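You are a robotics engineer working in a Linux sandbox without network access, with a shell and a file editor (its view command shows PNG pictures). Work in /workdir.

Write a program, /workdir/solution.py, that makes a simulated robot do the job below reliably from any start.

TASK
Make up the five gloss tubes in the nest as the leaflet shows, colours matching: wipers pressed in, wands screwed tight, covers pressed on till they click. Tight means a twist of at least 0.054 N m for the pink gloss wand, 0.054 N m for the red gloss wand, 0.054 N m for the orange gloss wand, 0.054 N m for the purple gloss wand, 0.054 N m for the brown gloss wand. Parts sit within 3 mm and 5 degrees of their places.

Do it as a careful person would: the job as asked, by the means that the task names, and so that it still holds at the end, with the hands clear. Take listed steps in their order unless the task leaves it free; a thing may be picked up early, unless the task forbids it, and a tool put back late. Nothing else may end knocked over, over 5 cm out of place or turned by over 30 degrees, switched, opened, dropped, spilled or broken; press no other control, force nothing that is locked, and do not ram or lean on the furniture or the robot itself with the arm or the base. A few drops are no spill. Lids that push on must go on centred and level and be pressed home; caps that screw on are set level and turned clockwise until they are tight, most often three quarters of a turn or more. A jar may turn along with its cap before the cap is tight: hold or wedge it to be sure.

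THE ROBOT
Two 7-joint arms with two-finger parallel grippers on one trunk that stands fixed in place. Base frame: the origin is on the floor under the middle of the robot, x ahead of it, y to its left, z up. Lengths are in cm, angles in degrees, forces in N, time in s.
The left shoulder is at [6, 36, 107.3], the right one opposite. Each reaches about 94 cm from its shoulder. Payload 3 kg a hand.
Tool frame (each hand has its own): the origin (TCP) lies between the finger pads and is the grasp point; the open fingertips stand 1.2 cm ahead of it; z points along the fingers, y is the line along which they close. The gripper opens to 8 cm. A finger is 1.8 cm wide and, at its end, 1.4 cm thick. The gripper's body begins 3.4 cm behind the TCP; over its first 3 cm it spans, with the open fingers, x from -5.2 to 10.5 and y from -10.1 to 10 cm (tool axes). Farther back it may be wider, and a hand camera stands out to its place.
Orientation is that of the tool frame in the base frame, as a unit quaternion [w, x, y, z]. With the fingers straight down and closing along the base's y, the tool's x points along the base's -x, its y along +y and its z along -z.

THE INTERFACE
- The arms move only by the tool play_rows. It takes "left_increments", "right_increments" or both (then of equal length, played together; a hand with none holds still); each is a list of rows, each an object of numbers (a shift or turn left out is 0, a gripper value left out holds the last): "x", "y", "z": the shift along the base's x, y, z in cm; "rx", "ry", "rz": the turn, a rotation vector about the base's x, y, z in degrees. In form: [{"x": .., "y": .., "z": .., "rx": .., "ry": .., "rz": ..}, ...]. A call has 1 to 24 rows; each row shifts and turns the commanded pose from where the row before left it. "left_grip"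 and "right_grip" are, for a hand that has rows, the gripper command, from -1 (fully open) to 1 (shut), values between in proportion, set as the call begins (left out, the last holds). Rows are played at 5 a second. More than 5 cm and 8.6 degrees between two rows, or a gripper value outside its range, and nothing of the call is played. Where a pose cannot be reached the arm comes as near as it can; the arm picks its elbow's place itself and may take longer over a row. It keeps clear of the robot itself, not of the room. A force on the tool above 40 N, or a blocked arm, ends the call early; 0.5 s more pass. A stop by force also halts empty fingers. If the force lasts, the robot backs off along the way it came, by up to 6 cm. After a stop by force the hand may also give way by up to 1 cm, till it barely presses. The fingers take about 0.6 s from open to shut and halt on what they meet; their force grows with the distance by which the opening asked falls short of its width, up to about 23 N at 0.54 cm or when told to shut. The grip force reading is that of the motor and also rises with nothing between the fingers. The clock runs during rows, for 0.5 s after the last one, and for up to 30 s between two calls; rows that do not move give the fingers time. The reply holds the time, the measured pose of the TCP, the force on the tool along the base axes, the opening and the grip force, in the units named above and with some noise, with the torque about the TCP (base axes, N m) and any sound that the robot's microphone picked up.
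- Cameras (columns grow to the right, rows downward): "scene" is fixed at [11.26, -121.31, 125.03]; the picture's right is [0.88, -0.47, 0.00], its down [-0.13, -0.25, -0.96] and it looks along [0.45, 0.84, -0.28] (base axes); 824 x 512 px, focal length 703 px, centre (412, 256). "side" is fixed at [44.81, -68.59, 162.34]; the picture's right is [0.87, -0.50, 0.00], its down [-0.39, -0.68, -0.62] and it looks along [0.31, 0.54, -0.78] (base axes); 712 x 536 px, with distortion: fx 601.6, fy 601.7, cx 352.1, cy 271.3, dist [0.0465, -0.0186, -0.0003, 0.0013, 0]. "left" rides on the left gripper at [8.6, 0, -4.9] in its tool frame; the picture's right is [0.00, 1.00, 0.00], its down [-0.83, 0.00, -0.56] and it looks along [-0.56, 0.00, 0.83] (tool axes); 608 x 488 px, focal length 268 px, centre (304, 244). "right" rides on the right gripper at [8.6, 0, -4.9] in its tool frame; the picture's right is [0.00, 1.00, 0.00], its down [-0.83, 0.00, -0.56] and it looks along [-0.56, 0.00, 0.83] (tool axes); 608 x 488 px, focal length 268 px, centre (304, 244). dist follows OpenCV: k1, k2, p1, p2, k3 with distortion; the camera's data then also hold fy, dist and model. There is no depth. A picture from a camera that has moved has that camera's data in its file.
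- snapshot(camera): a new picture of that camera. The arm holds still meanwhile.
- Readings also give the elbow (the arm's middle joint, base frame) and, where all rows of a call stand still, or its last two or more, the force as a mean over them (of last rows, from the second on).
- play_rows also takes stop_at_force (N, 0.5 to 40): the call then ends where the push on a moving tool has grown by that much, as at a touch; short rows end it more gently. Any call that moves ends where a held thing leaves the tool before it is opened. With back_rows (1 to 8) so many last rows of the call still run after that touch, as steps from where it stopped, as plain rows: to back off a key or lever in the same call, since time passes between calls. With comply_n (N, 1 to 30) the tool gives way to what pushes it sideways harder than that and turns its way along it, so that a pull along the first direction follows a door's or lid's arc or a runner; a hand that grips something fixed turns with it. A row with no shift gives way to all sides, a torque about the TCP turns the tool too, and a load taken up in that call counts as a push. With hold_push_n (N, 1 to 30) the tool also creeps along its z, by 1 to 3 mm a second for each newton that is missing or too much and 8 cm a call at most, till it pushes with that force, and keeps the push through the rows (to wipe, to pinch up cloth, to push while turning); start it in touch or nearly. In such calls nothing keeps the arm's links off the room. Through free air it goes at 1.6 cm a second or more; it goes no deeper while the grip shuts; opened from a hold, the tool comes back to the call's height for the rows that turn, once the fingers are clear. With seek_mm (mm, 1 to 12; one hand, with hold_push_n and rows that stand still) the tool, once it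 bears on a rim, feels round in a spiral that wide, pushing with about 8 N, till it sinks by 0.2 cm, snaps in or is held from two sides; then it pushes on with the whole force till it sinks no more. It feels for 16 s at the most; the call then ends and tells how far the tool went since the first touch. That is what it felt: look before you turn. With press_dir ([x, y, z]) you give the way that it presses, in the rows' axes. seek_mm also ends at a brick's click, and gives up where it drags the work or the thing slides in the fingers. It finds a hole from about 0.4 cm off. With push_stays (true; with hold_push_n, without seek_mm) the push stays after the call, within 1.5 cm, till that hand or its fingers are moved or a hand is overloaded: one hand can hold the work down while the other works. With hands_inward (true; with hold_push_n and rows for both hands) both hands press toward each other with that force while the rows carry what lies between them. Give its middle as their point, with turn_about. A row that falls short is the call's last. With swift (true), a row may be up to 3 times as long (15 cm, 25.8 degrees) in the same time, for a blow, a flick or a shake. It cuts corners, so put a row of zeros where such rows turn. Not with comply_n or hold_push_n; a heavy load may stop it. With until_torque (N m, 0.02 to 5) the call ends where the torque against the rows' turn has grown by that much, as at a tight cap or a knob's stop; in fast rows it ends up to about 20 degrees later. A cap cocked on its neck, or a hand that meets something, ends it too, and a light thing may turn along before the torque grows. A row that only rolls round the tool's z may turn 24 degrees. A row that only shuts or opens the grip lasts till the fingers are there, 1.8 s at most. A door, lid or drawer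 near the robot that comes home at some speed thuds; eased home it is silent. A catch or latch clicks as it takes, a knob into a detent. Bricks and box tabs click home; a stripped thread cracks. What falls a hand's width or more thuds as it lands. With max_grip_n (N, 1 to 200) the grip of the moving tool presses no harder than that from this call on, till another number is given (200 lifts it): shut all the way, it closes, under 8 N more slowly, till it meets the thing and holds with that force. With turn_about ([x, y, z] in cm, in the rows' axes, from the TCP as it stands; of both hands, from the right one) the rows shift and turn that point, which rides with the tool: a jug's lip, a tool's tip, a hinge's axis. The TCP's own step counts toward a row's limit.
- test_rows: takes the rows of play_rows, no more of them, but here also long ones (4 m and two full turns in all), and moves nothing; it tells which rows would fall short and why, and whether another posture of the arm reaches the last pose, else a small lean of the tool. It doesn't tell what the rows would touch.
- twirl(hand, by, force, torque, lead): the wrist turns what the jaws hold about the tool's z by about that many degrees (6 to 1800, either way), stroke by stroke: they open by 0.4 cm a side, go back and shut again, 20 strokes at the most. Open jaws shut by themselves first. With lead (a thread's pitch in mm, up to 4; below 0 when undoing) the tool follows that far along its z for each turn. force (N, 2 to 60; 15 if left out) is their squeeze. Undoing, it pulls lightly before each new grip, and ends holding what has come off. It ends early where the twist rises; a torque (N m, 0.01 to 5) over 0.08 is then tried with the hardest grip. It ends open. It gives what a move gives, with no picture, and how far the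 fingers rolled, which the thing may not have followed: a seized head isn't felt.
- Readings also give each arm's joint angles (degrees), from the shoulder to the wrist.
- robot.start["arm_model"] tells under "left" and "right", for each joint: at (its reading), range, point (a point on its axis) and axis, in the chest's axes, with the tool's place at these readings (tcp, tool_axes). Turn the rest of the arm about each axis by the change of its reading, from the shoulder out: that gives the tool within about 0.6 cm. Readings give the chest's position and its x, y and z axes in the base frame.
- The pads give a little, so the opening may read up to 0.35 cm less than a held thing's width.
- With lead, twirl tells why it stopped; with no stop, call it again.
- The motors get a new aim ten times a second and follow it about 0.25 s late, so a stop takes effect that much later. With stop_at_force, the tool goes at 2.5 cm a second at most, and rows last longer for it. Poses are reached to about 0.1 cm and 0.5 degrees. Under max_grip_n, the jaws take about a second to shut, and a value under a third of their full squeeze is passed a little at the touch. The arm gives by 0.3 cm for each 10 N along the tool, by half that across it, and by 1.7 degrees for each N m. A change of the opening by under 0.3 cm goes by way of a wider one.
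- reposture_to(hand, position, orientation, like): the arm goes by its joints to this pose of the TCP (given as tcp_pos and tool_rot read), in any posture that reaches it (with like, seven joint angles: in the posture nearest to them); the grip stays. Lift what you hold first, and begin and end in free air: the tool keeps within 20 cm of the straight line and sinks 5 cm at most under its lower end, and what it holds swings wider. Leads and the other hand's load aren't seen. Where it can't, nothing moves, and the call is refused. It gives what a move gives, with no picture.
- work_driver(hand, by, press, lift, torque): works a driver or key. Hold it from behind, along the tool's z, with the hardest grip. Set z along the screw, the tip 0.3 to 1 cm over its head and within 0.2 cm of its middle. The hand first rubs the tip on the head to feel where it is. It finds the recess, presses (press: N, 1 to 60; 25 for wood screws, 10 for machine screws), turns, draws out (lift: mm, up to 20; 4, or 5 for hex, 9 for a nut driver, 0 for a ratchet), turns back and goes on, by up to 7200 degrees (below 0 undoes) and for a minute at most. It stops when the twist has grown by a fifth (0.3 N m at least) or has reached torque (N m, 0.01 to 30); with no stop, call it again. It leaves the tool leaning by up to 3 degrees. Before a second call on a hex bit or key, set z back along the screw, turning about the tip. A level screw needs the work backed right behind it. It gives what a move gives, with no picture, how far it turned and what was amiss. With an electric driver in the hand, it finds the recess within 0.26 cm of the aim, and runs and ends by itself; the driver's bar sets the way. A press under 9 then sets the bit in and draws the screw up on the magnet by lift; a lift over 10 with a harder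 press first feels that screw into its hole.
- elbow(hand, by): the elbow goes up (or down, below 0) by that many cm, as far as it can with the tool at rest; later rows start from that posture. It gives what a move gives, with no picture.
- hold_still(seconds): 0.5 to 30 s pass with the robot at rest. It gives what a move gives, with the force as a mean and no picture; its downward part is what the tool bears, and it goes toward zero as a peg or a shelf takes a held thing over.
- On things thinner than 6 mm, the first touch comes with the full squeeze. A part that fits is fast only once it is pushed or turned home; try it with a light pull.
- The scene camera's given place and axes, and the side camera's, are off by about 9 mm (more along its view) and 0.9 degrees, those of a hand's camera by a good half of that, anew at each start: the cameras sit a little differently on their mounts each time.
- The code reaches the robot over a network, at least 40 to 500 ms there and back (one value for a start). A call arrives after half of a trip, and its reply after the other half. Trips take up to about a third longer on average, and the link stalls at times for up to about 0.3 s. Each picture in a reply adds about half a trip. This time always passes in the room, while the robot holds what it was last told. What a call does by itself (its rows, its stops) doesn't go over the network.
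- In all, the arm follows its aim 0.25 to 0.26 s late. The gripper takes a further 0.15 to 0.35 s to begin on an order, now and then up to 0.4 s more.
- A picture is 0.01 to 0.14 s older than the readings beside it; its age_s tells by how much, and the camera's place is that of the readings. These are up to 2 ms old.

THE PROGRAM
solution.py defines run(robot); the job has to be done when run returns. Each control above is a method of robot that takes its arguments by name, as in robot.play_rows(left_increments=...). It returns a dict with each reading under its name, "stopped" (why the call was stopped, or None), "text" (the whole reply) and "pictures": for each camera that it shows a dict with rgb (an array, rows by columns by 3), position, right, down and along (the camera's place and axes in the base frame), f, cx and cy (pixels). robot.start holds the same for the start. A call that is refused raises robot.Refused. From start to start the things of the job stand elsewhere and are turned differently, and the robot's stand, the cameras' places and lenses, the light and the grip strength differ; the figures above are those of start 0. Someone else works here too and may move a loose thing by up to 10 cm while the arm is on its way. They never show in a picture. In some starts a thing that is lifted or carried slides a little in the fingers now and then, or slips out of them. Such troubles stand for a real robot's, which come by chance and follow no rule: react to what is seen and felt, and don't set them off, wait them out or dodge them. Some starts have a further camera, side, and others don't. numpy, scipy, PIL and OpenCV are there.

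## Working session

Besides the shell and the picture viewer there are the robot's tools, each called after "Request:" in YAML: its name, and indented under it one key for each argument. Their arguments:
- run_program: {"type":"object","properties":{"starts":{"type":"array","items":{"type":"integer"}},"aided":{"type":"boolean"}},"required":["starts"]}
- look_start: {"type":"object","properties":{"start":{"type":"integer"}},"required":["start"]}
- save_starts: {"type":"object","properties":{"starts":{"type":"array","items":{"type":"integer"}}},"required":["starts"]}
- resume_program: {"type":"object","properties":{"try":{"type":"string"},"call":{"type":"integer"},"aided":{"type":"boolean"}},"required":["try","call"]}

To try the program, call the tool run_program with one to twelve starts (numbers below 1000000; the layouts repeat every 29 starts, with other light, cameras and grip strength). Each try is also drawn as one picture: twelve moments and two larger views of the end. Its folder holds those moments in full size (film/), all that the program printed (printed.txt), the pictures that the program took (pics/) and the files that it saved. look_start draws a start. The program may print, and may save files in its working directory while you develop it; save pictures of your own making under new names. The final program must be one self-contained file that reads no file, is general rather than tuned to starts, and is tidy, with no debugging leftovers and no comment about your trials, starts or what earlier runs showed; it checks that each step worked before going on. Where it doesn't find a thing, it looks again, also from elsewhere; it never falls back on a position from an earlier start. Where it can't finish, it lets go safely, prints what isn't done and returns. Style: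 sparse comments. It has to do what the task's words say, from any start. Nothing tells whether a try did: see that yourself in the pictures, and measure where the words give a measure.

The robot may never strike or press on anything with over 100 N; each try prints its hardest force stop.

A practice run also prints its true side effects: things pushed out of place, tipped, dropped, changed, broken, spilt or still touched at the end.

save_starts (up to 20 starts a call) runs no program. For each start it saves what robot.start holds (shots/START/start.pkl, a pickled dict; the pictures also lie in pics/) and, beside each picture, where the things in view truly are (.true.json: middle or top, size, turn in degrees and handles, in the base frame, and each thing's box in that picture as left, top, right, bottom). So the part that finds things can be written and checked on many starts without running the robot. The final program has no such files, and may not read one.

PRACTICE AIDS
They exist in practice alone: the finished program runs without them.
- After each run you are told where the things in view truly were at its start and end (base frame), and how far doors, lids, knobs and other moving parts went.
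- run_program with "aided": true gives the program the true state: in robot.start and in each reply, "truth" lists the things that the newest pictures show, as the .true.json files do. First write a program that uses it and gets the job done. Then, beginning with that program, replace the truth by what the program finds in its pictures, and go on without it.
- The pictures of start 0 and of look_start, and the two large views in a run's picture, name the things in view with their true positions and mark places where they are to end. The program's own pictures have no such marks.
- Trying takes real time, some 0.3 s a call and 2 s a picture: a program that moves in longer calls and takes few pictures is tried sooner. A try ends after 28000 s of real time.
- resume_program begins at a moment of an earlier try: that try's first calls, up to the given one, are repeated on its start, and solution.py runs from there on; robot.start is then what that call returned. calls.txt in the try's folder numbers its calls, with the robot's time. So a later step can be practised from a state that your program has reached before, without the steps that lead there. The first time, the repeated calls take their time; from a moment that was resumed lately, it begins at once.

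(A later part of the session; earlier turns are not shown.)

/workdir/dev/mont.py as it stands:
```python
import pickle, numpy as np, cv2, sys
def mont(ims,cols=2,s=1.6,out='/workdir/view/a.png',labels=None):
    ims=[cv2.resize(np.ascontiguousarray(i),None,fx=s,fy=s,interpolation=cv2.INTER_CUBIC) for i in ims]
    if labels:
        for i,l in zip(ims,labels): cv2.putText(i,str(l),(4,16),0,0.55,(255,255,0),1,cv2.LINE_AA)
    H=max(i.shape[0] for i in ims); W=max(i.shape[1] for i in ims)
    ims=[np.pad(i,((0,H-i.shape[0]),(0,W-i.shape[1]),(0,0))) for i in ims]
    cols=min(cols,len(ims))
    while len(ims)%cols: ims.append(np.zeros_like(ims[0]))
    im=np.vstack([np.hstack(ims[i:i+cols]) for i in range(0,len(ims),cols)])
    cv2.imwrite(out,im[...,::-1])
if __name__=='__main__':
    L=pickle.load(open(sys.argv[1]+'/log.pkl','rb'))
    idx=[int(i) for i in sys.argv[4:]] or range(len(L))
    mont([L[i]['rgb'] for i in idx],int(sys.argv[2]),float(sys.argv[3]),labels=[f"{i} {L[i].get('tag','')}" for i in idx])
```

Request:
run_program:
  starts: [0]

```text
start 0: the program ran to its end; ended at 167 s after 100 calls; force stops 0; side effects: none; picture: runs/004_start0/film.png
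truly, at the start (base frame, cm): pink gloss tube middle [64.0, 2.5, 79.6], turned 45.0 degrees; red gloss tube middle [58.9, 27.1, 78.7], turned 9.0 degrees; orange gloss tube middle [52.2, -19.1, 78.7], turned -18.0 degrees; purple gloss tube middle [55.9, -3.7, 79.6], turned -119.0 degrees; brown gloss tube middle [58.2, -12.0, 79.6], turned 124.0 degrees; wiper middle [60.5, 18.5, 77.7], turned 90.0 degrees; pink gloss wand middle [75.5, -32.5, 80.2], turned 90.0 degrees; pink cover middle [90.2, -42.2, 76.1], turned -86.0 degrees; wiper middle [65.5, 18.5, 77.7], turned 90.0 degrees; red gloss wand middle [60.5, -32.5, 80.2], turned 90.0 degrees; red cover middle [83.2, -10.9, 77.6], turned -103.0 degrees; wiper middle [70.5, 18.5, 77.7], turned 90.0 degrees; orange gloss wand middle [80.5, -32.5, 80.2], turned 90.0 degrees; orange cover middle [65.4, -36.3, 77.6], turned -59.0 degrees; wiper middle [75.5, 18.5, 77.7], turned 90.0 degrees; purple gloss wand middle [65.5, -32.5, 80.2], turned 90.0 degrees
truly, at the end (base frame, cm): pink gloss tube middle [64.0, 2.5, 79.6], turned 45.0 degrees; red gloss tube middle [58.9, 27.1, 78.7], turned 9.0 degrees; orange gloss tube middle [52.2, -19.1, 78.7], turned -18.0 degrees; purple gloss tube middle [55.9, -3.7, 79.6], turned -119.0 degrees; brown gloss tube middle [58.2, -12.0, 79.6], turned 124.0 degrees; wiper middle [60.5, 18.5, 77.7], turned 90.0 degrees; pink gloss wand middle [75.5, -32.5, 80.2], turned 90.0 degrees; pink cover middle [90.2, -42.2, 76.1], turned -86.0 degrees; wiper middle [65.5, 18.5, 77.7], turned 90.0 degrees; red gloss wand middle [60.5, -32.5, 80.2], turned 90.0 degrees; red cover middle [83.2, -10.9, 77.6], turned -103.0 degrees; wiper middle [70.5, 18.5, 77.7], turned 90.0 degrees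; orange gloss wand middle [80.5, -32.5, 80.2], turned 90.0 degrees; orange cover middle [65.4, -36.3, 77.6], turned -59.0 degrees; wiper middle [75.5, 18.5, 77.7], turned 90.0 degrees; purple gloss wand middle [65.5, -32.5, 80.2], turned 90.0 degrees
4, 11.97, 111.97] F [0.1, 0.3, -0.3] T [-0.01, 0.0, -0.03] op 2.02 0.0 ["left joints allow a turn about the tool's z of: [320.0, -10.0]"]
 t 36.7 [52.05, -0.04, 112.0] F [-0.1, 0.1, 0.8] T [0.02, 0.01, 0.01] op 0.01 17.0 ["left joints allow a turn about the tool's z of: [250.0, -80.0]"]
 t 49.8 [52.02, -6.08, 115.97] F [-0.4, 0.4, -0.6] T [0.02, 0.03, 0.01] op 2.0 0.1 ["left joints allow a turn about the tool's z of: [70.0, -250.0]"]
 t 65.8 [70.01, -7.04, 100.02] F [-0.3, -0.1, 0.4] T [0.0, 0.02, -0.01] op 7.97 0.0 ['taken']
 t 71.2 [69.95, -25.1, 96.94] F [-0.5, -0.9, 0.7] T [0.0, -0.01, -0.03] op 7.97 0.1 ['taken']
 t 75.2 [69.98, -7.05, 89.88] F [0.2, -0.2, 0.2] T [0.01, 0.02, -0.03] op 7.97 0.1 ['taken']
 t 80.6 [67.9, -6.98, 89.97] F [0.3, 0.4, -1.2] T [0.01, -0.01, 0.0] op 7.97 0.1 ['taken']
 t 86.0 [70.09, -7.09, 91.88] F [0.8, 0.3, -1.0] T [-0.02, 0.0, 0.02] op 7.97 0.0 ['taken']
 t 91.2 [71.99, -6.94, 90.04] F [-0.4, 0.8, -1.1] T [0.01, -0.01, -0.01] op 7.97 0.1 ['taken']
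 t 94.9 [69.98, -7.06, 100.09] F [0.4, 0.7, 0.1] T [0.01, -0.01, 0.02] op 7.97 0.0 ['taken']
 t 99.2 [70.0, -27.97, 96.97] F [0.3, -0.3, -0.1] T [-0.01, 0.01, -0.01] op 7.97 0.0 ['taken']
 t 103.7 [70.01, -34.98, 92.07] F [0.2, -0.1, -0.1] T [-0.02, 0.02, -0.01] op 7.97 0.0 ['taken']
 t 107.8 [69.98, -14.86, 94.94] F [-0.4, 0.4, 0.6] T [0.01, 0.0, -0.01] op 7.97 0.0 ['taken']
 t 112.1 [75.04, -40.02, 99.98] F [-0.2, 0.7, 0.0] T [-0.01, 0.0, 0.03] op 7.97 0.0 ['taken']
 t 122.5 [70.1, -7.12, 99.86] F [0.5, -1.0, 0.2] T [0.01, 0.01, -0.03] op 7.98 0.0 ['taken']
 t 126.3 [70.11, 12.09, 96.96] F [-0.5, -0.3, -0.4] T [0.03, 0.0, 0.0] op 7.98 0.0 ['taken']
 t 130.3 [69.97, -7.08, 89.89] F [-0.1, -0.5, -0.4] T [0.0, -0.02, 0.0] op 7.98 0.1 ['taken']
 t 135.6 [67.98, -7.03, 89.94] F [0.4, -0.3, -0.2] T [0.03, 0.02, 0.06] op 7.98 0.0 ['taken']
 t 141.2 [69.64, -7.02, 91.82] F [-0.3, 0.3, -0.5] T [-0.02, 0.0, 0.01] op 7.98 0.0 ['taken']
 t 144.2 [69.68, -6.75, 91.67] F [-0.3, 1.1, -0.4] T [-0.01, 0.02, 0.0] op 7.98 0.2 ['taken']
 t 149.6 [70.0, -7.04, 99.99] F [-0.2, 0.0, -0.1] T [0.0, 0.0, -0.01] op 7.98 0.0 ['taken']
 t 153.6 [70.05, 14.02, 97.02] F [-0.9, -0.2, -0.3] T [0.0, 0.0, -0.02] op 7.98 0.0 ['taken']
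 t 158.1 [70.0, 19.91, 90.14] F [-0.8, 0.6, 1.0] T [0.05, -0.02, 0.01] op 7.98 0.0 ['taken']
 t 161.8 [69.98, 4.99, 94.98] F [0.0, 0.2, 0.1] T [-0.01, -0.01, -0.02] op 7.98 0.1 ['taken']
 t 166.1 [72.01, 29.89, 99.91] F [0.2, -0.5, 0.3] T [-0.01, 0.02, -0.03] op 7.98 0.0 ['taken']
```

```bash
cd /workdir; grep -n STOP runs/004_start0/printed.txt; python3 dev/mont.py runs/004_start0 3 1.1 0 1 2 3 4 5 6 7
```

```text
(no output)
```

View /workdir/view/a.png

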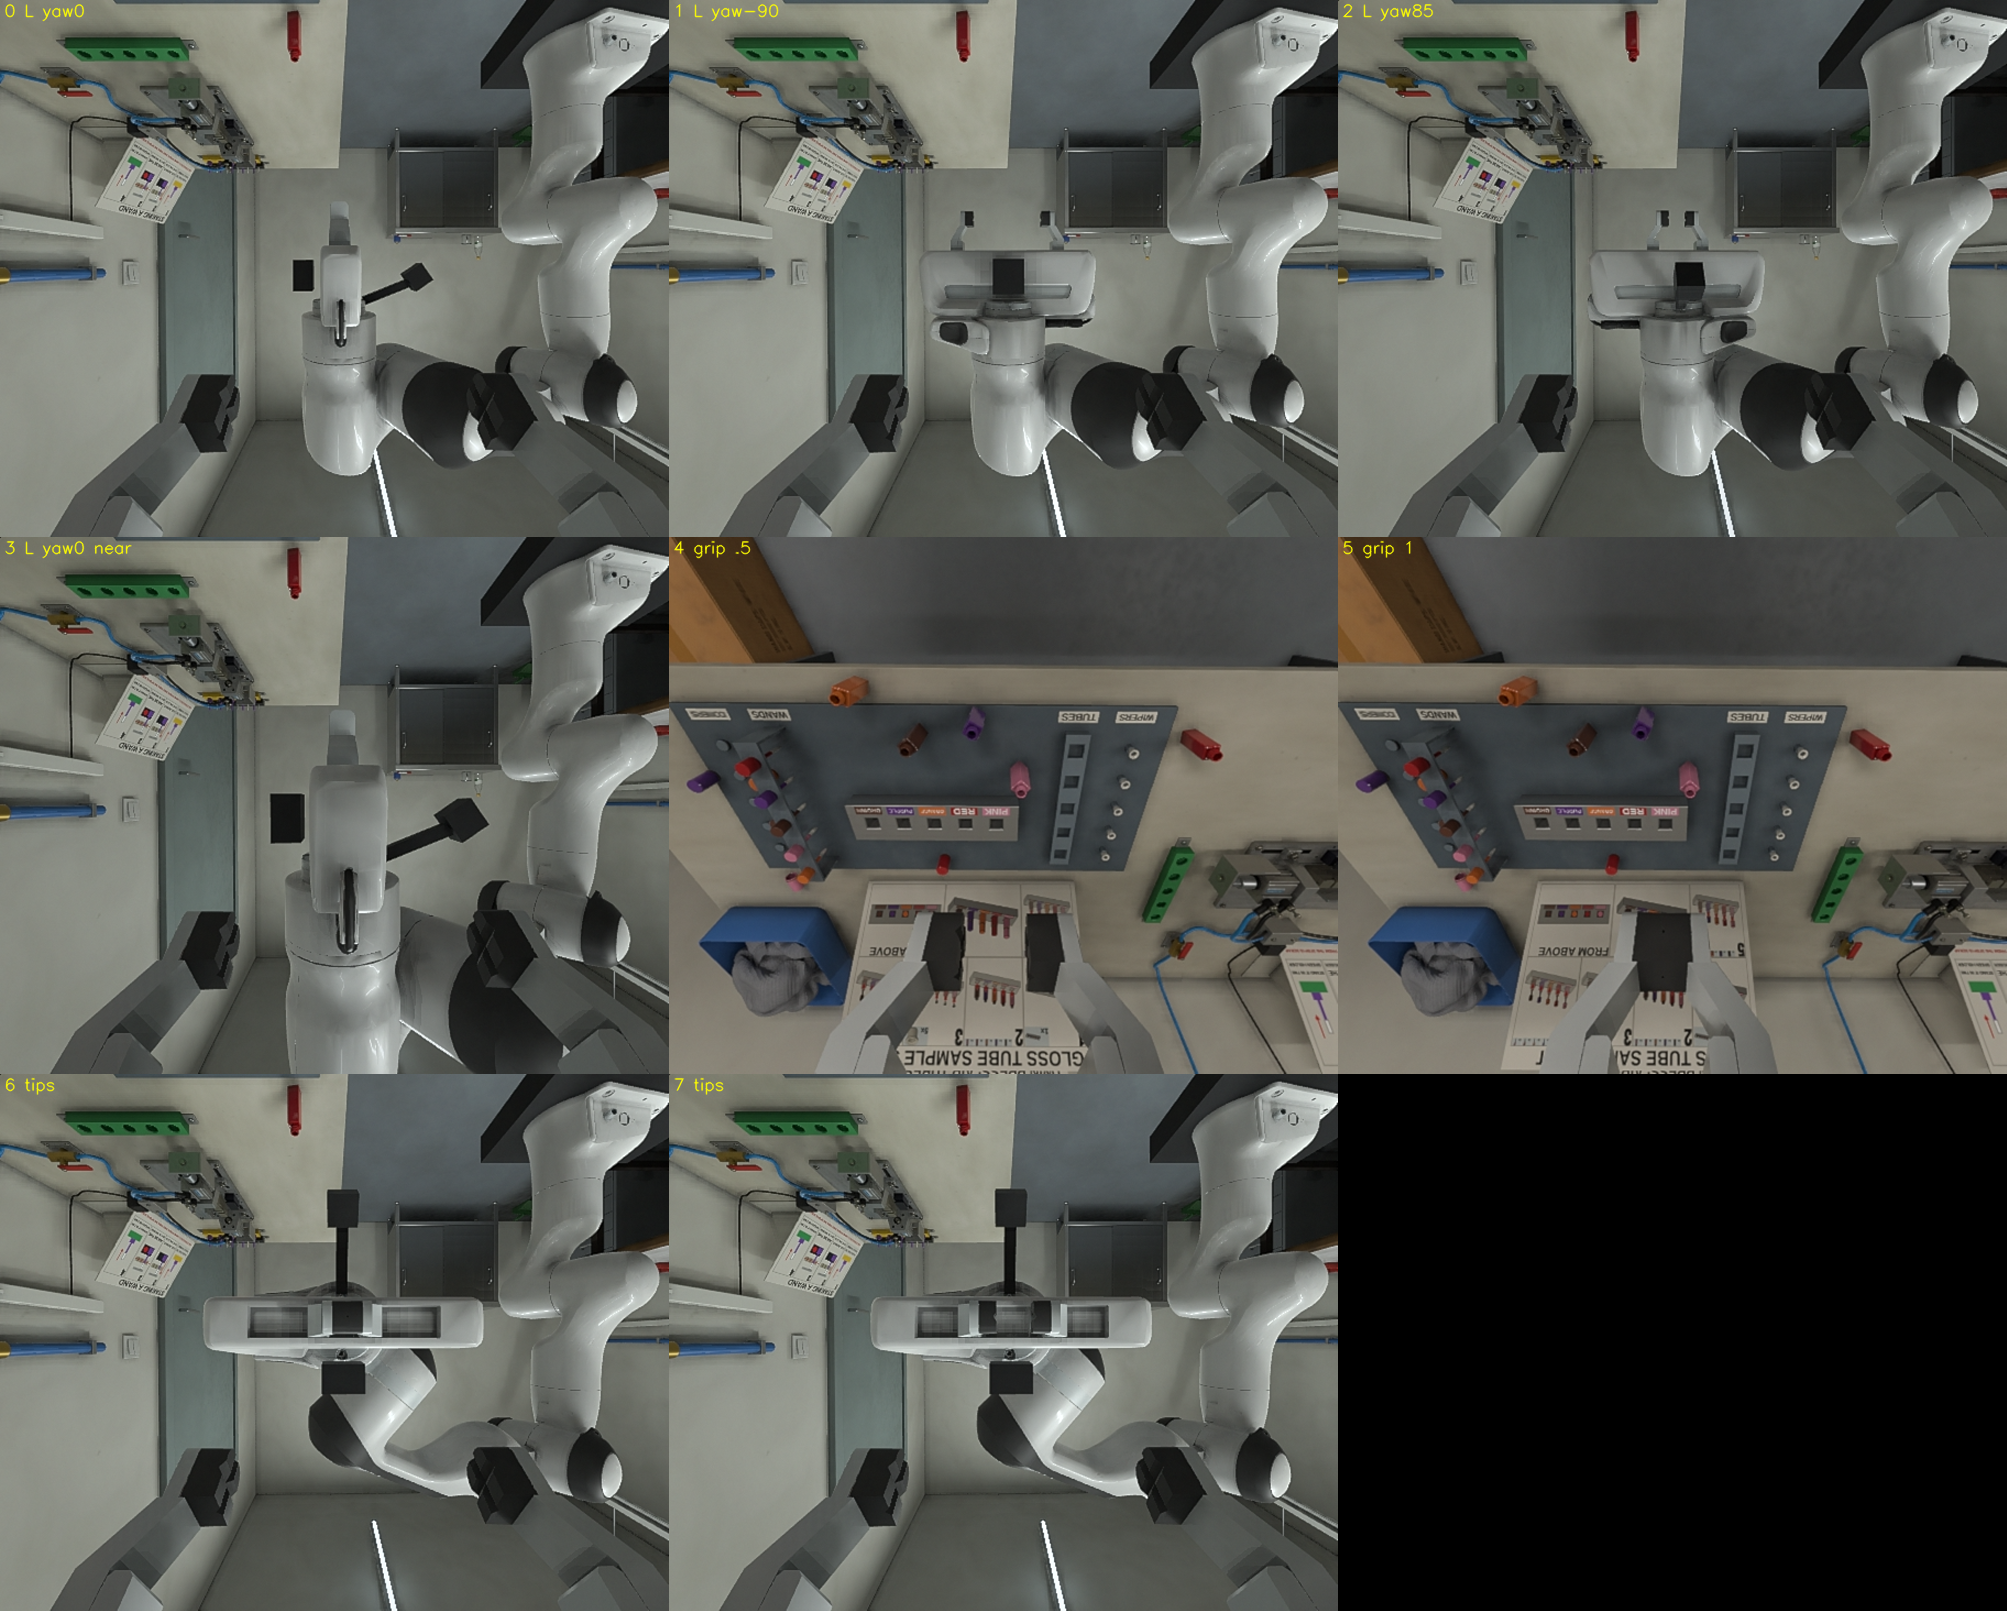

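```bash
cd /workdir; cat > dev/ba0.py <<'E'
import pickle, numpy as np, cv2, sys
from scipy.optimize import least_squares
from scipy.spatial.transform import Rotation as Rot
sys.path.insert(0,'/workdir/dev')
from mont import mont
L=pickle.load(open('/workdir/runs/004_start0/log.pkl','rb'))[8:]
for p in L:
    C=np.array([p['right'],p['down'],p['along']]).T
    t,R=p['poses'][p['cam']]
    print(p['cam'],p['f'],np.round(R.T@(p['position']-t),3),np.round(Rot.from_matrix(R.T@C).as_euler('xyz',degrees=True),2),p['age_s'])
def ortho(p,z,x0,x1,y0,y1,s):
    xs=np.arange(x1,x0,-1/s); ys=np.arange(y1,y0,-1/s)
    P=np.stack(np.broadcast_arrays(xs[:,None],ys[None,:],z),-1)-p['position']
    C=np.array([p['right'],p['down'],p['along']]).T
    q=P@C; u=p['cx']+p['f']*q[...,0]/q[...,2]; v=p['cy']+p['f']*q[...,1]/q[...,2]
    im=cv2.remap(p['rgb'],u.astype('f4'),v.astype('f4'),cv2.INTER_LINEAR)
    for x in range(int(x0),int(x1)+1,5): cv2.line(im,(0,int((x1-x)*s)),(15,int((x1-x)*s)),(255,255,0)); cv2.putText(im,str(x),(16,int((x1-x)*s)),0,.4,(255,255,0))
    for y in range(int(y0),int(y1)+1,5): cv2.line(im,(int((y1-y)*s),0),(int((y1-y)*s),15),(255,255,0)); cv2.putText(im,str(y),(int((y1-y)*s),26),0,.4,(255,255,0))
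    return im
mont([ortho(L[6],75.9,45,95,-55,35,20),ortho(L[5],78.4,65,77,-22,8,60)],1,1)
E
python3 dev/ba0.py | sed -n '1,4p;12,15p'
```

```text
right 268.5 [ 8.573e+00  1.000e-03 -4.852e+00] [-34.23  -0.11  89.99] 0.085
right 268.5 [ 8.59  -0.015 -4.95 ] [-34.31  -0.14  89.98] 0.07
right 268.5 [ 8.621  0.012 -4.854] [-3.429e+01 -9.000e-02  9.002e+01] 0.092
right 268.5 [ 8.62  -0.061 -4.847] [-3.416e+01  3.000e-02  8.997e+01] 0.091
left 268.5 [ 8.633 -0.029 -4.962] [-3.415e+01  6.000e-02  9.010e+01] 0.073
left 268.5 [ 8.591 -0.047 -4.924] [-3.412e+01  7.000e-02  9.010e+01] 0.063
left 268.5 [ 8.684  0.058 -4.875] [-34.53  -0.19  90.1 ] 0.079
left 268.5 [ 8.56  -0.027 -4.951] [-3.406e+01 -4.000e-02  9.003e+01] 0.078
```

View /workdir/view/a.png

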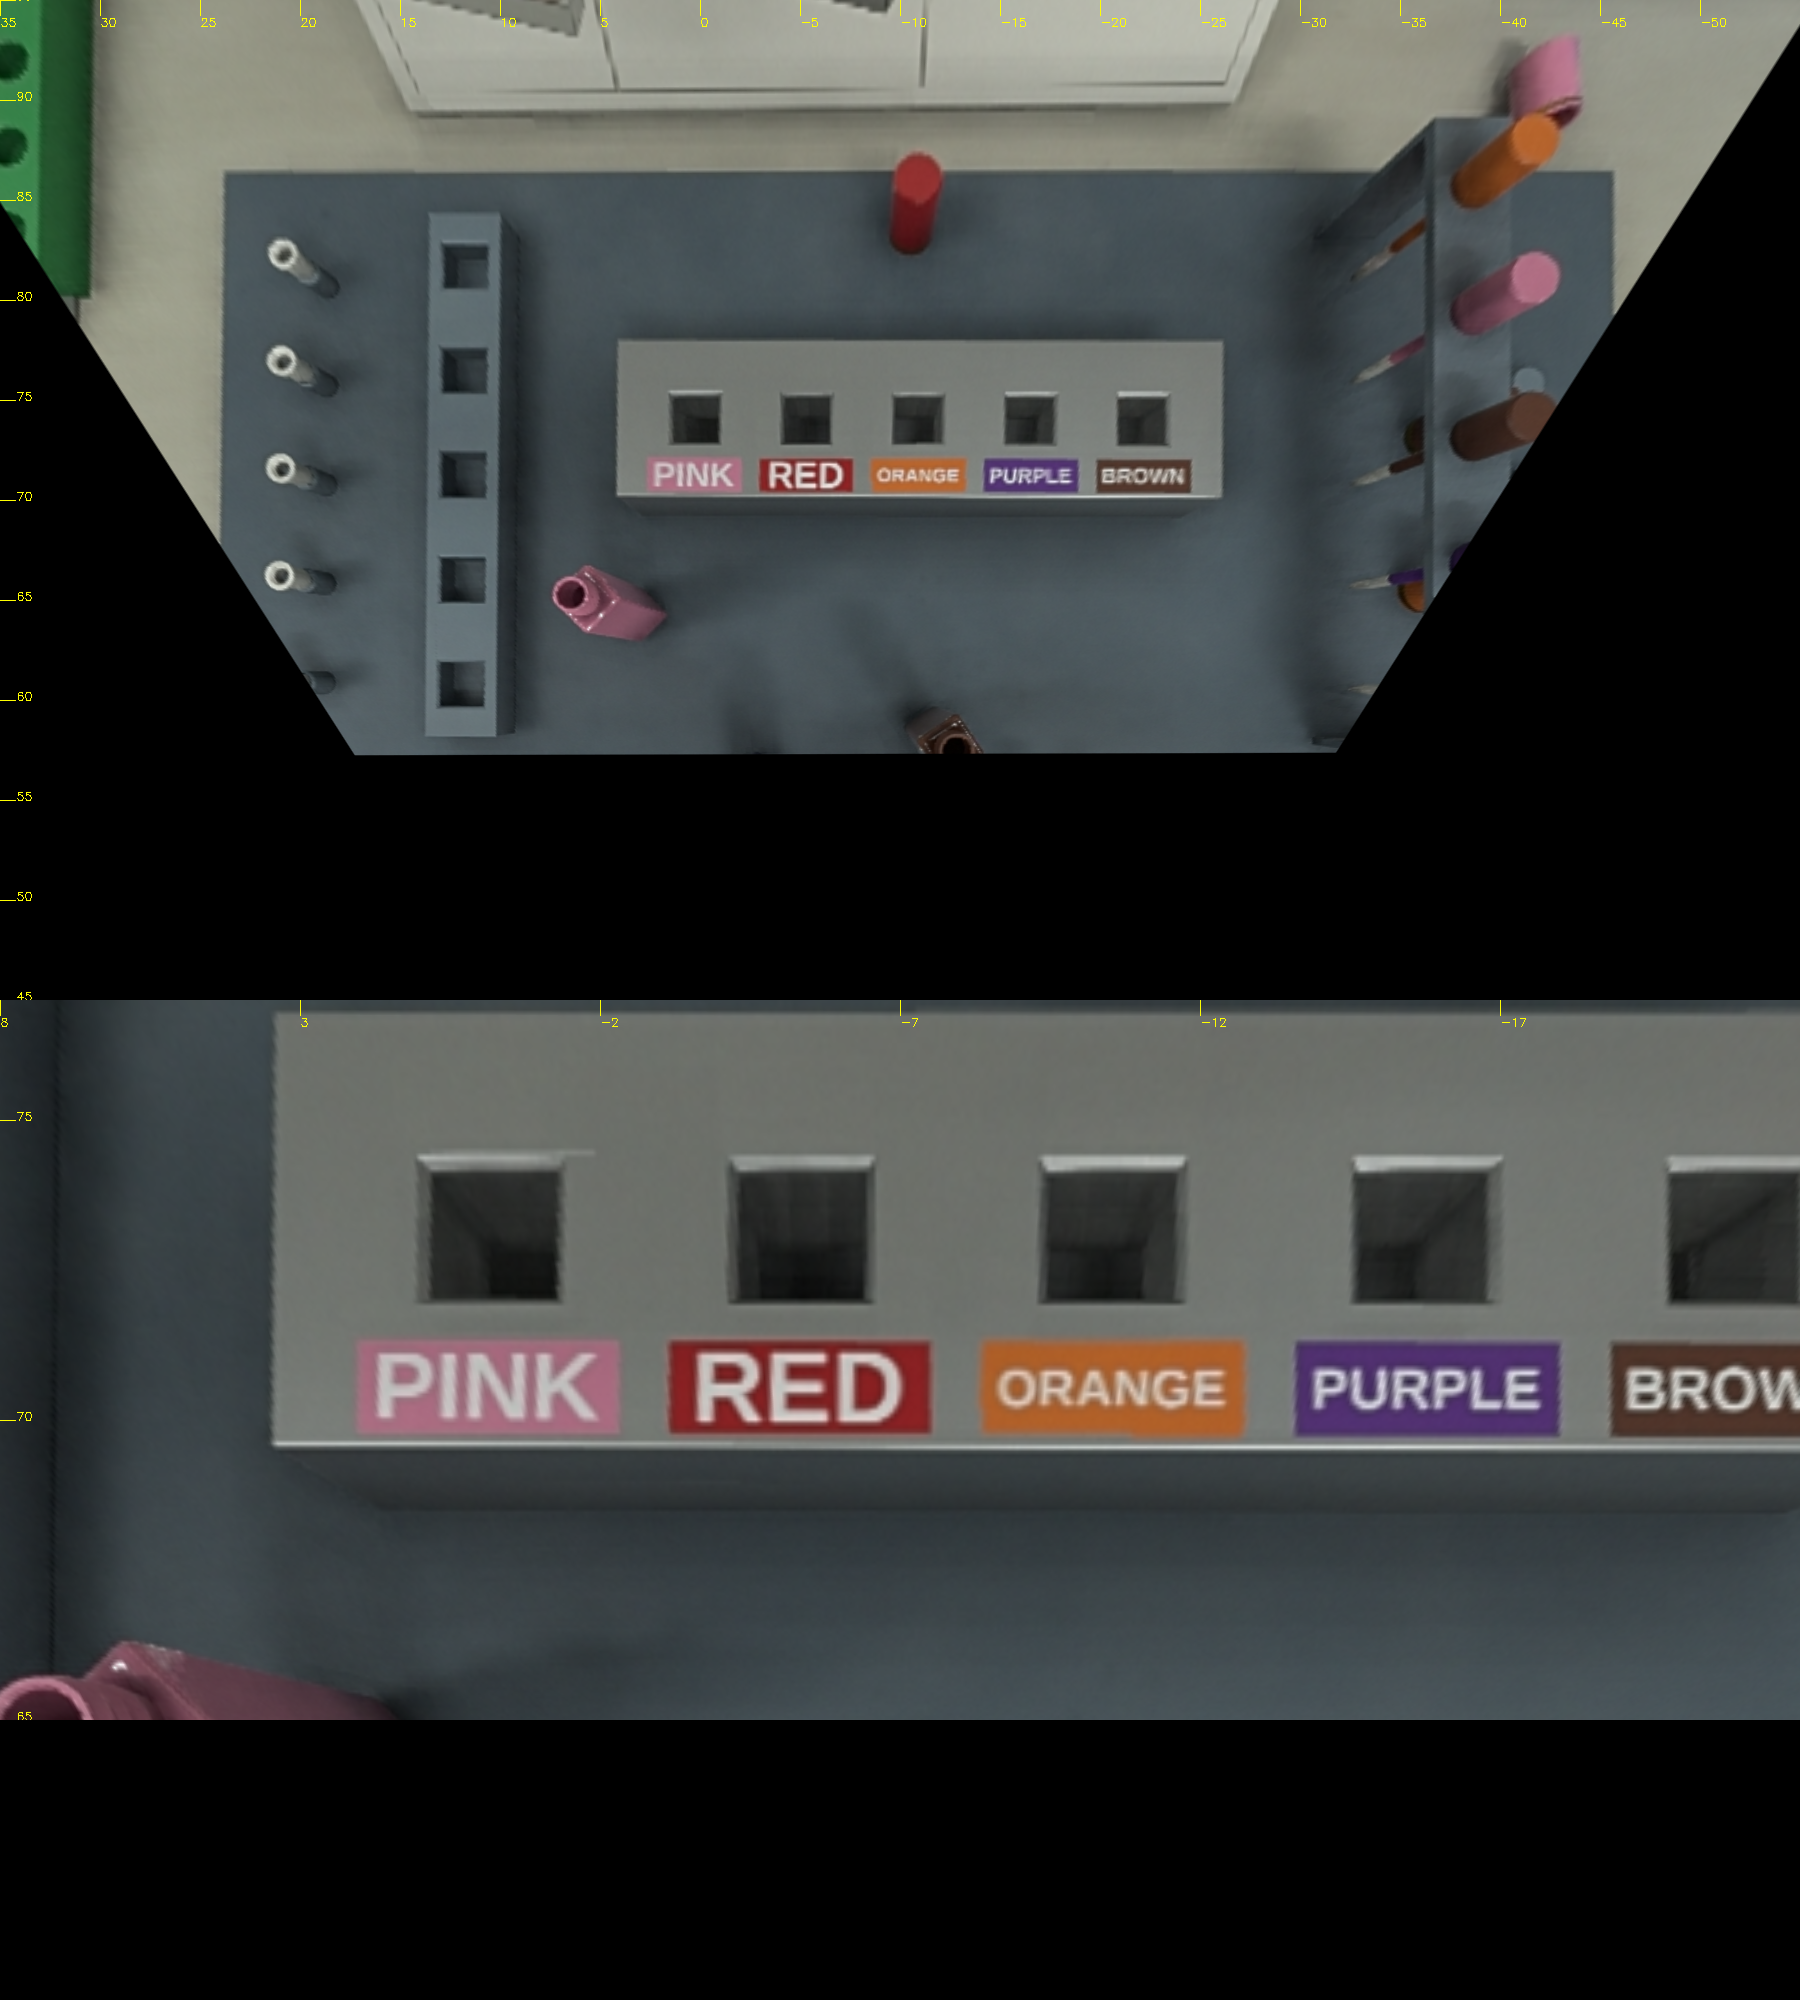

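```bash
cd /workdir; cat > dev/ba1.py <<'E'
import pickle, numpy as np, cv2, sys
from scipy.optimize import least_squares
from scipy.spatial.transform import Rotation as Rot
from scipy import ndimage as ni
sys.path.insert(0,'/workdir/dev')
from mont import mont
L=pickle.load(open('/workdir/runs/004_start0/log.pkl','rb'))[8:]
P0=dict(nz=78.4,nx0=69.55,nx1=76.8,ny0=-24.5,ny1=3.45,px=73.15,py=-10.55,pitch=5.2,ph=1.22,lx0=69.75,lx1=71.3,lh=2.2,lz=78.4,ly=-10.55,
  bz=75.9,bx0=53.5,bx1=86.4,by0=-45.5,by1=24,wz=78.25,wr=.65,wx=70.5,wy=18.5,wp=5.,tz=77.1,tx=70.5,ty=10.7,th=1.1,
  yaw=0,k1=0,df=0,dcx=0,dcy=0,bias=0)
for h in 'lr':
    for i in range(6): P0[h+str(i)]=0.
keys=list(P0)
def rect(x0,x1,y0,y1,z,nx,ny):
    P=[];T=[]
    for t in (np.arange(nx)+1)/(nx+1):
        P+=[[x0+t*(x1-x0),y0,z],[x0+t*(x1-x0),y1,z]];T+=[[1,0,0],[-1,0,0]]
    for t in (np.arange(ny)+1)/(ny+1):
        P+=[[x0,y0+t*(y1-y0),z],[x1,y0+t*(y1-y0),z]];T+=[[0,-1,0],[0,1,0]]
    return np.array(P),np.array(T,float)
def circ(x,y,z,r,n=16):
    a=np.arange(n)*2*np.pi/n
    return np.c_[x+r*np.cos(a),y+r*np.sin(a),z+0*a],np.c_[-np.sin(a),np.cos(a),0*a]
def model(p):
    g=[]
    g.append((*rect(p['nx0'],p['nx1'],p['ny0'],p['ny1'],p['nz'],8,20),0))
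    g.append((*rect(p['bx0'],p['bx1'],p['by0'],p['by1'],p['bz'],20,40),1))
    for k in range(-2,3):
        y=p['py']+k*p['pitch']
        g.append((*rect(p['px']-p['ph'],p['px']+p['ph'],y-p['ph'],y+p['ph'],p['nz'],3,3),2))
        y=p['ly']+k*p['pitch']
        g.append((*rect(p['lx0'],p['lx1'],y-p['lh'],y+p['lh'],p['lz'],3,8),3))
        g.append((*circ(p['wx']+k*p['wp'],p['wy'],p['wz'],p['wr']),4))
        x=p['tx']+5*k
        g.append((*rect(x-p['th'],x+p['th'],p['ty']-p['th'],p['ty']+p['th'],p['tz'],3,3),5))
    P=np.vstack([a[0] for a in g]);T=np.vstack([a[1] for a in g]);G=np.concatenate([[a[2]]*len(a[0]) for a in g])
    R=Rot.from_rotvec([0,0,p['yaw']],degrees=True).as_matrix();c=np.array([70,-10,0])
    return (P-c)@R.T+c,T@R.T,G
def cam(pic,p):
    h=pic['cam'][0];d=np.array([p[h+str(i)] for i in range(6)])
    C=np.array([pic['right'],pic['down'],pic['along']]).T
    return pic['position']+C@d[:3],C@Rot.from_rotvec(d[3:],degrees=True).as_matrix()
def proj(pic,p,P):
    o,C=cam(pic,p);q=(P-o)@C;z=np.maximum(q[:,2:],.5);n=q[:,:2]/z
    n=n*(1+p['k1']*(n**2).sum(1,keepdims=True))
    return n*(pic['f']+p['df'])+[pic['cx']-.5+p['dcx'],pic['cy']-.5+p['dcy']]
def measure(pic,p,rng):
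    P,T,G=model(p);u=proj(pic,p,P);t=proj(pic,p,P+.01*T)-u;t/=np.linalg.norm(t,axis=1,keepdims=True)+1e-12
    n=np.c_[-t[:,1],t[:,0]]
    o,C=cam(pic,p)
    out=np.cross(T,[0,0,1.]);away=((P-o)*out).sum(1)/np.linalg.norm(P-o,axis=1)
    ok=(u>8).all(1)&(u[:,0]<600)&(u[:,1]<335)&(np.linalg.norm(P-o,axis=1)<40)
    ok&=~(np.isin(G,(0,1,4))&(away<0.02))&~(np.isin(G,(2,5))&(away>0))&~((G==2)&(away>-.45))
    s=np.arange(-rng-1,rng+1.01,.25)
    xy=u[:,None]+s[None,:,None]*n[:,None]
    im=pic['rgb'].astype('f4')
    pr=cv2.remap(im,xy[...,0].astype('f4'),xy[...,1].astype('f4'),cv2.INTER_CUBIC)
    g=ni.gaussian_filter1d(pr,2.4,axis=1,order=1)*4
    g2=np.linalg.norm(g,axis=2)
    ch=np.linalg.norm(pr-pr.mean(2,keepdims=True),axis=2)
    lab=G==3
    sg=np.sign(((proj(pic,p,P+.01*out)-u)*n).sum(1))
    g2[lab]=(-ni.gaussian_filter1d(ch,2.4,axis=1,order=1)*4*sg[:,None])[lab] if rng>2 else (g2*(-ni.gaussian_filter1d(ch,2.4,axis=1,order=1)*sg[:,None]>0))[lab]
    i=np.argmax(g2[:,4:-4],1)+4;r=np.arange(len(i))
    a,b,c=g2[r,i-1],g2[r,i],g2[r,i+1]
    ok&=(b>5)&(b>=a)&(b>=c)
    off=s[i]+.25*(a-c)/(2*(a-2*b+c)-1e-9)
    return ok,u+off[:,None]*n,n,np.sign(g[r,i].sum(1))
p=dict(P0)
free0=[h+str(i) for h in 'lr' for i in range(6)]
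for it,rng in enumerate([8,6,4,3,2,1.5,1.5]):
    M=[measure(pic,p,rng) for pic in L]
    free=free0+['bx0','bx1','by0','by1','px','py','ly','ty'] if it<2 else [k for k in keys if k not in sys.argv[1:]]
    def res(v):
        q={**p,**dict(zip(free,v))};P,T,G=model(q)
        return np.concatenate([((proj(pic,q,P[ok])-u[ok])*n[ok]).sum(1)+q['bias']*sg[ok] for pic,(ok,u,n,sg) in zip(L,M)])
    s=least_squares(res,[p[k] for k in free],loss='cauchy',f_scale=rng/6,max_nfev=15)
    p.update(zip(free,s.x));print(rng,len(s.fun),np.median(abs(s.fun)))
print({k:round(float(v),3) for k,v in p.items()})
k=0
for pic,(ok,u,n,sg) in zip(L,M):
    print(round(np.median(abs(s.fun[k:k+ok.sum()])),2),end=' ');k+=ok.sum()
pickle.dump([dict(pic,o=cam(pic,p)[0],C=cam(pic,p)[1]) for pic in L],open('/workdir/dev/cal0.pkl','wb'))
E
python3 dev/ba1.py; echo; python3 dev/ba1.py k1 df dcx dcy
```

```text
8 2517 1.4146238516616774
6 2692 1.3002100259168676
4 2583 0.7523769689330166
3 2393 0.25814986079276714
2 2800 0.20634791071799885
1.5 2862 0.2040566604419322
1.5 2857 0.2077417981464457
{'nz': 80.572, 'nx0': 69.685, 'nx1': 75.953, 'ny0': -32.601, 'ny1': 23.903, 'px': 7116847320.838, 'py': 5869637826.746, 'pitch': 5.001, 'ph': 9159322706.062, 'lx0': 69.191, 'lx1': 70.721, 'lh': 2.105, 'lz': 80.53, 'ly': -10.927, 'bz': 77.214, 'bx0': 54.564, 'bx1': 86.529, 'by0': -45.918, 'by1': 24.071, 'wz': 79.696, 'wr': 0.65, 'wx': 70.537, 'wy': 18.563, 'wp': 4.999, 'tz': 78.829, 'tx': 70.777, 'ty': 10.308, 'th': 1.357, 'yaw': 0.114, 'k1': -0.001, 'df': 0.903, 'dcx': -0.094, 'dcy': 0.418, 'bias': -0.213, 'l0': 0.229, 'l1': 0.507, 'l2': -1.31, 'l3': 0.046, 'l4': 0.127, 'l5': -0.543, 'r0': -0.789, 'r1': 0.487, 'r2': -1.456, 'r3': -0.344, 'r4': 0.642, 'r5': -0.066}
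0.21 0.16 0.19 0.59 0.27 0.21 0.18 0.17 0.12 0.17 0.11 0.18 0.14 0.44 0.26 0.54 0.28 0.15 0.19 0.14 0.17 0.26 
8 2517 1.4146238516616774
6 2692 1.3002100259168676
4 2583 0.3298105263468596
3 3256 0.21024027773441273
2 3180 0.21485612589108838
1.5 3143 0.20102305097927292
1.5 3141 0.19809760097988355
{'nz': 79.162, 'nx0': 69.699, 'nx1': 75.996, 'ny0': -23.05, 'ny1': 2.558, 'px': -143535323402.196, 'py': -186646827770.396, 'pitch': 5.002, 'ph': 134822319202.39, 'lx0': 69.195, 'lx1': 70.731, 'lh': 2.104, 'lz': 79.179, 'ly': -10.93, 'bz': 75.857, 'bx0': 54.544, 'bx1': 86.558, 'by0': -45.945, 'by1': 24.091, 'wz': 78.354, 'wr': 0.646, 'wx': 70.535, 'wy': 18.574, 'wp': 5.002, 'tz': 76.509, 'tx': 70.673, 'ty': 10.746, 'th': 0.834, 'yaw': 0.106, 'k1': 0.0, 'df': 0.0, 'dcx': 0.0, 'dcy': 0.0, 'bias': -0.218, 'l0': 0.228, 'l1': -0.259, 'l2': -0.138, 'l3': 0.116, 'l4': 0.157, 'l5': -0.549, 'r0': -0.792, 'r1': -0.254, 'r2': -0.284, 'r3': -0.242, 'r4': 0.651, 'r5': -0.052}
0.27 0.18 0.25 0.48 0.14 0.3 0.14 0.19 0.11 0.16 0.07 0.19 0.13 0.37 0.25 0.15 0.17 0.18 0.16 0.24 0.22 0.17 
```

```bash
cd /workdir; python3 - <<'E'
s=open('dev/ba1.py').read()
s=s.replace("nz=78.4,nx0=69.55,nx1=76.8,ny0=-24.5,ny1=3.45,px=73.15,py=-10.55,pitch=5.2,ph=1.22,lx0=69.75,lx1=71.3,lh=2.2,lz=78.4,ly=-10.55","nz=79.2,nx0=69.,nx1=76.,ny0=-24.5,ny1=2.5,px=72.5,py=-11,pitch=5.,ph=1.19,lx0=69.2,lx1=70.7,lh=2.1,lz=79.2,ly=-11")
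s=s.replace("bx0=53.5,bx1=86.4,by0=-45.5,by1=24","bx0=54.5,bx1=86.5,by0=-46,by1=24").replace("tz=77.1,tx=70.5,ty=10.7","tz=77.1,tx=70.5,ty=10.5")
s=s.replace("keys=list(P0)","keys=list(P0)\nP0.update(l0=.23,l1=-.26,l2=-.14,l3=.1,l4=.15,l5=-.55,r0=-.79,r1=-.25,r2=-.28,r3=-.24,r4=.65,r5=-.05)")
s=s.replace("ok&=~(np.isin(G,(0,1,4))&(away<0.02))&~(np.isin(G,(2,5))&(away>0))&~((G==2)&(away>-.45))","ok&=~(np.isin(G,(0,1,4))&(away<0.02))&~((G==5)&(away>0))&~((G==2)&(away>-.3))")
s+='''
print()
P,T,G=model(p)
gs=np.concatenate([G[m[0]] for m in M])
for g in range(6): print(g,(gs==g).sum(),np.median(abs(s.fun[gs==g])))
ims=[]
for j in (2,3,5,13):
    pic=L[j];im=cv2.resize(pic['rgb'],None,fx=3,fy=3,interpolation=cv2.INTER_CUBIC)
    ok,u,n,sg=M[j];q=proj(pic,p,P)
    for a,b in zip(q[ok],u[ok]):
        a3=(a+.5)*3-.5;cv2.circle(im,tuple(int(v) for v in a3),1,(0,255,0));
    for a,b,nn in zip(q[ok],u[ok],n[ok]):
        a3=(a+.5)*3-.5;cv2.line(im,tuple(int(v) for v in a3),tuple(int(v) for v in a3+nn*((b-a)@nn)*40),(255,255,0))
    ims.append(im[:1000])
mont(ims,2,.55)
'''
open('dev/ba1.py','w').write(s)
E
python3 dev/ba1.py k1 df dcx dcy
```

```text
8 3657 0.3307541753037059
6 3657 0.3226043219213229
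4 3658 0.2015100794666826
3 3610 0.1948018760614218
2 3535 0.19631228679531637
1.5 3529 0.18911484395176645
1.5 3531 0.18781998605467315
{'nz': 79.154, 'nx0': 69.038, 'nx1': 75.996, 'ny0': -24.394, 'ny1': 2.556, 'px': 72.545, 'py': -10.903, 'pitch': 5.001, 'ph': 1.191, 'lx0': 69.198, 'lx1': 70.728, 'lh': 2.103, 'lz': 79.173, 'ly': -10.929, 'bz': 75.849, 'bx0': 54.551, 'bx1': 86.549, 'by0': -45.939, 'by1': 24.085, 'wz': 78.341, 'wr': 0.65, 'wx': 70.533, 'wy': 18.573, 'wp': 5.001, 'tz': 77.525, 'tx': 70.793, 'ty': 10.3, 'th': 1.393, 'yaw': 0.101, 'k1': 0.0, 'df': 0.0, 'dcx': 0.0, 'dcy': 0.0, 'bias': -0.185, 'l0': 0.235, 'l1': -0.262, 'l2': -0.124, 'l3': 0.116, 'l4': 0.143, 'l5': -0.549, 'r0': -0.785, 'r1': -0.252, 'r2': -0.27, 'r3': -0.223, 'r4': 0.642, 'r5': -0.064}
0.22 0.17 0.22 0.49 0.15 0.31 0.12 0.18 0.14 0.16 0.07 0.18 0.11 0.34 0.25 0.16 0.15 0.14 0.18 0.22 0.19 0.23 
0 583 0.15988281275749638
1 646 0.1559771048022274
2 207 0.1622524923789495
3 1566 0.25053977941169414
4 252 0.13178981858598995
5 277 0.16410530099671095
```

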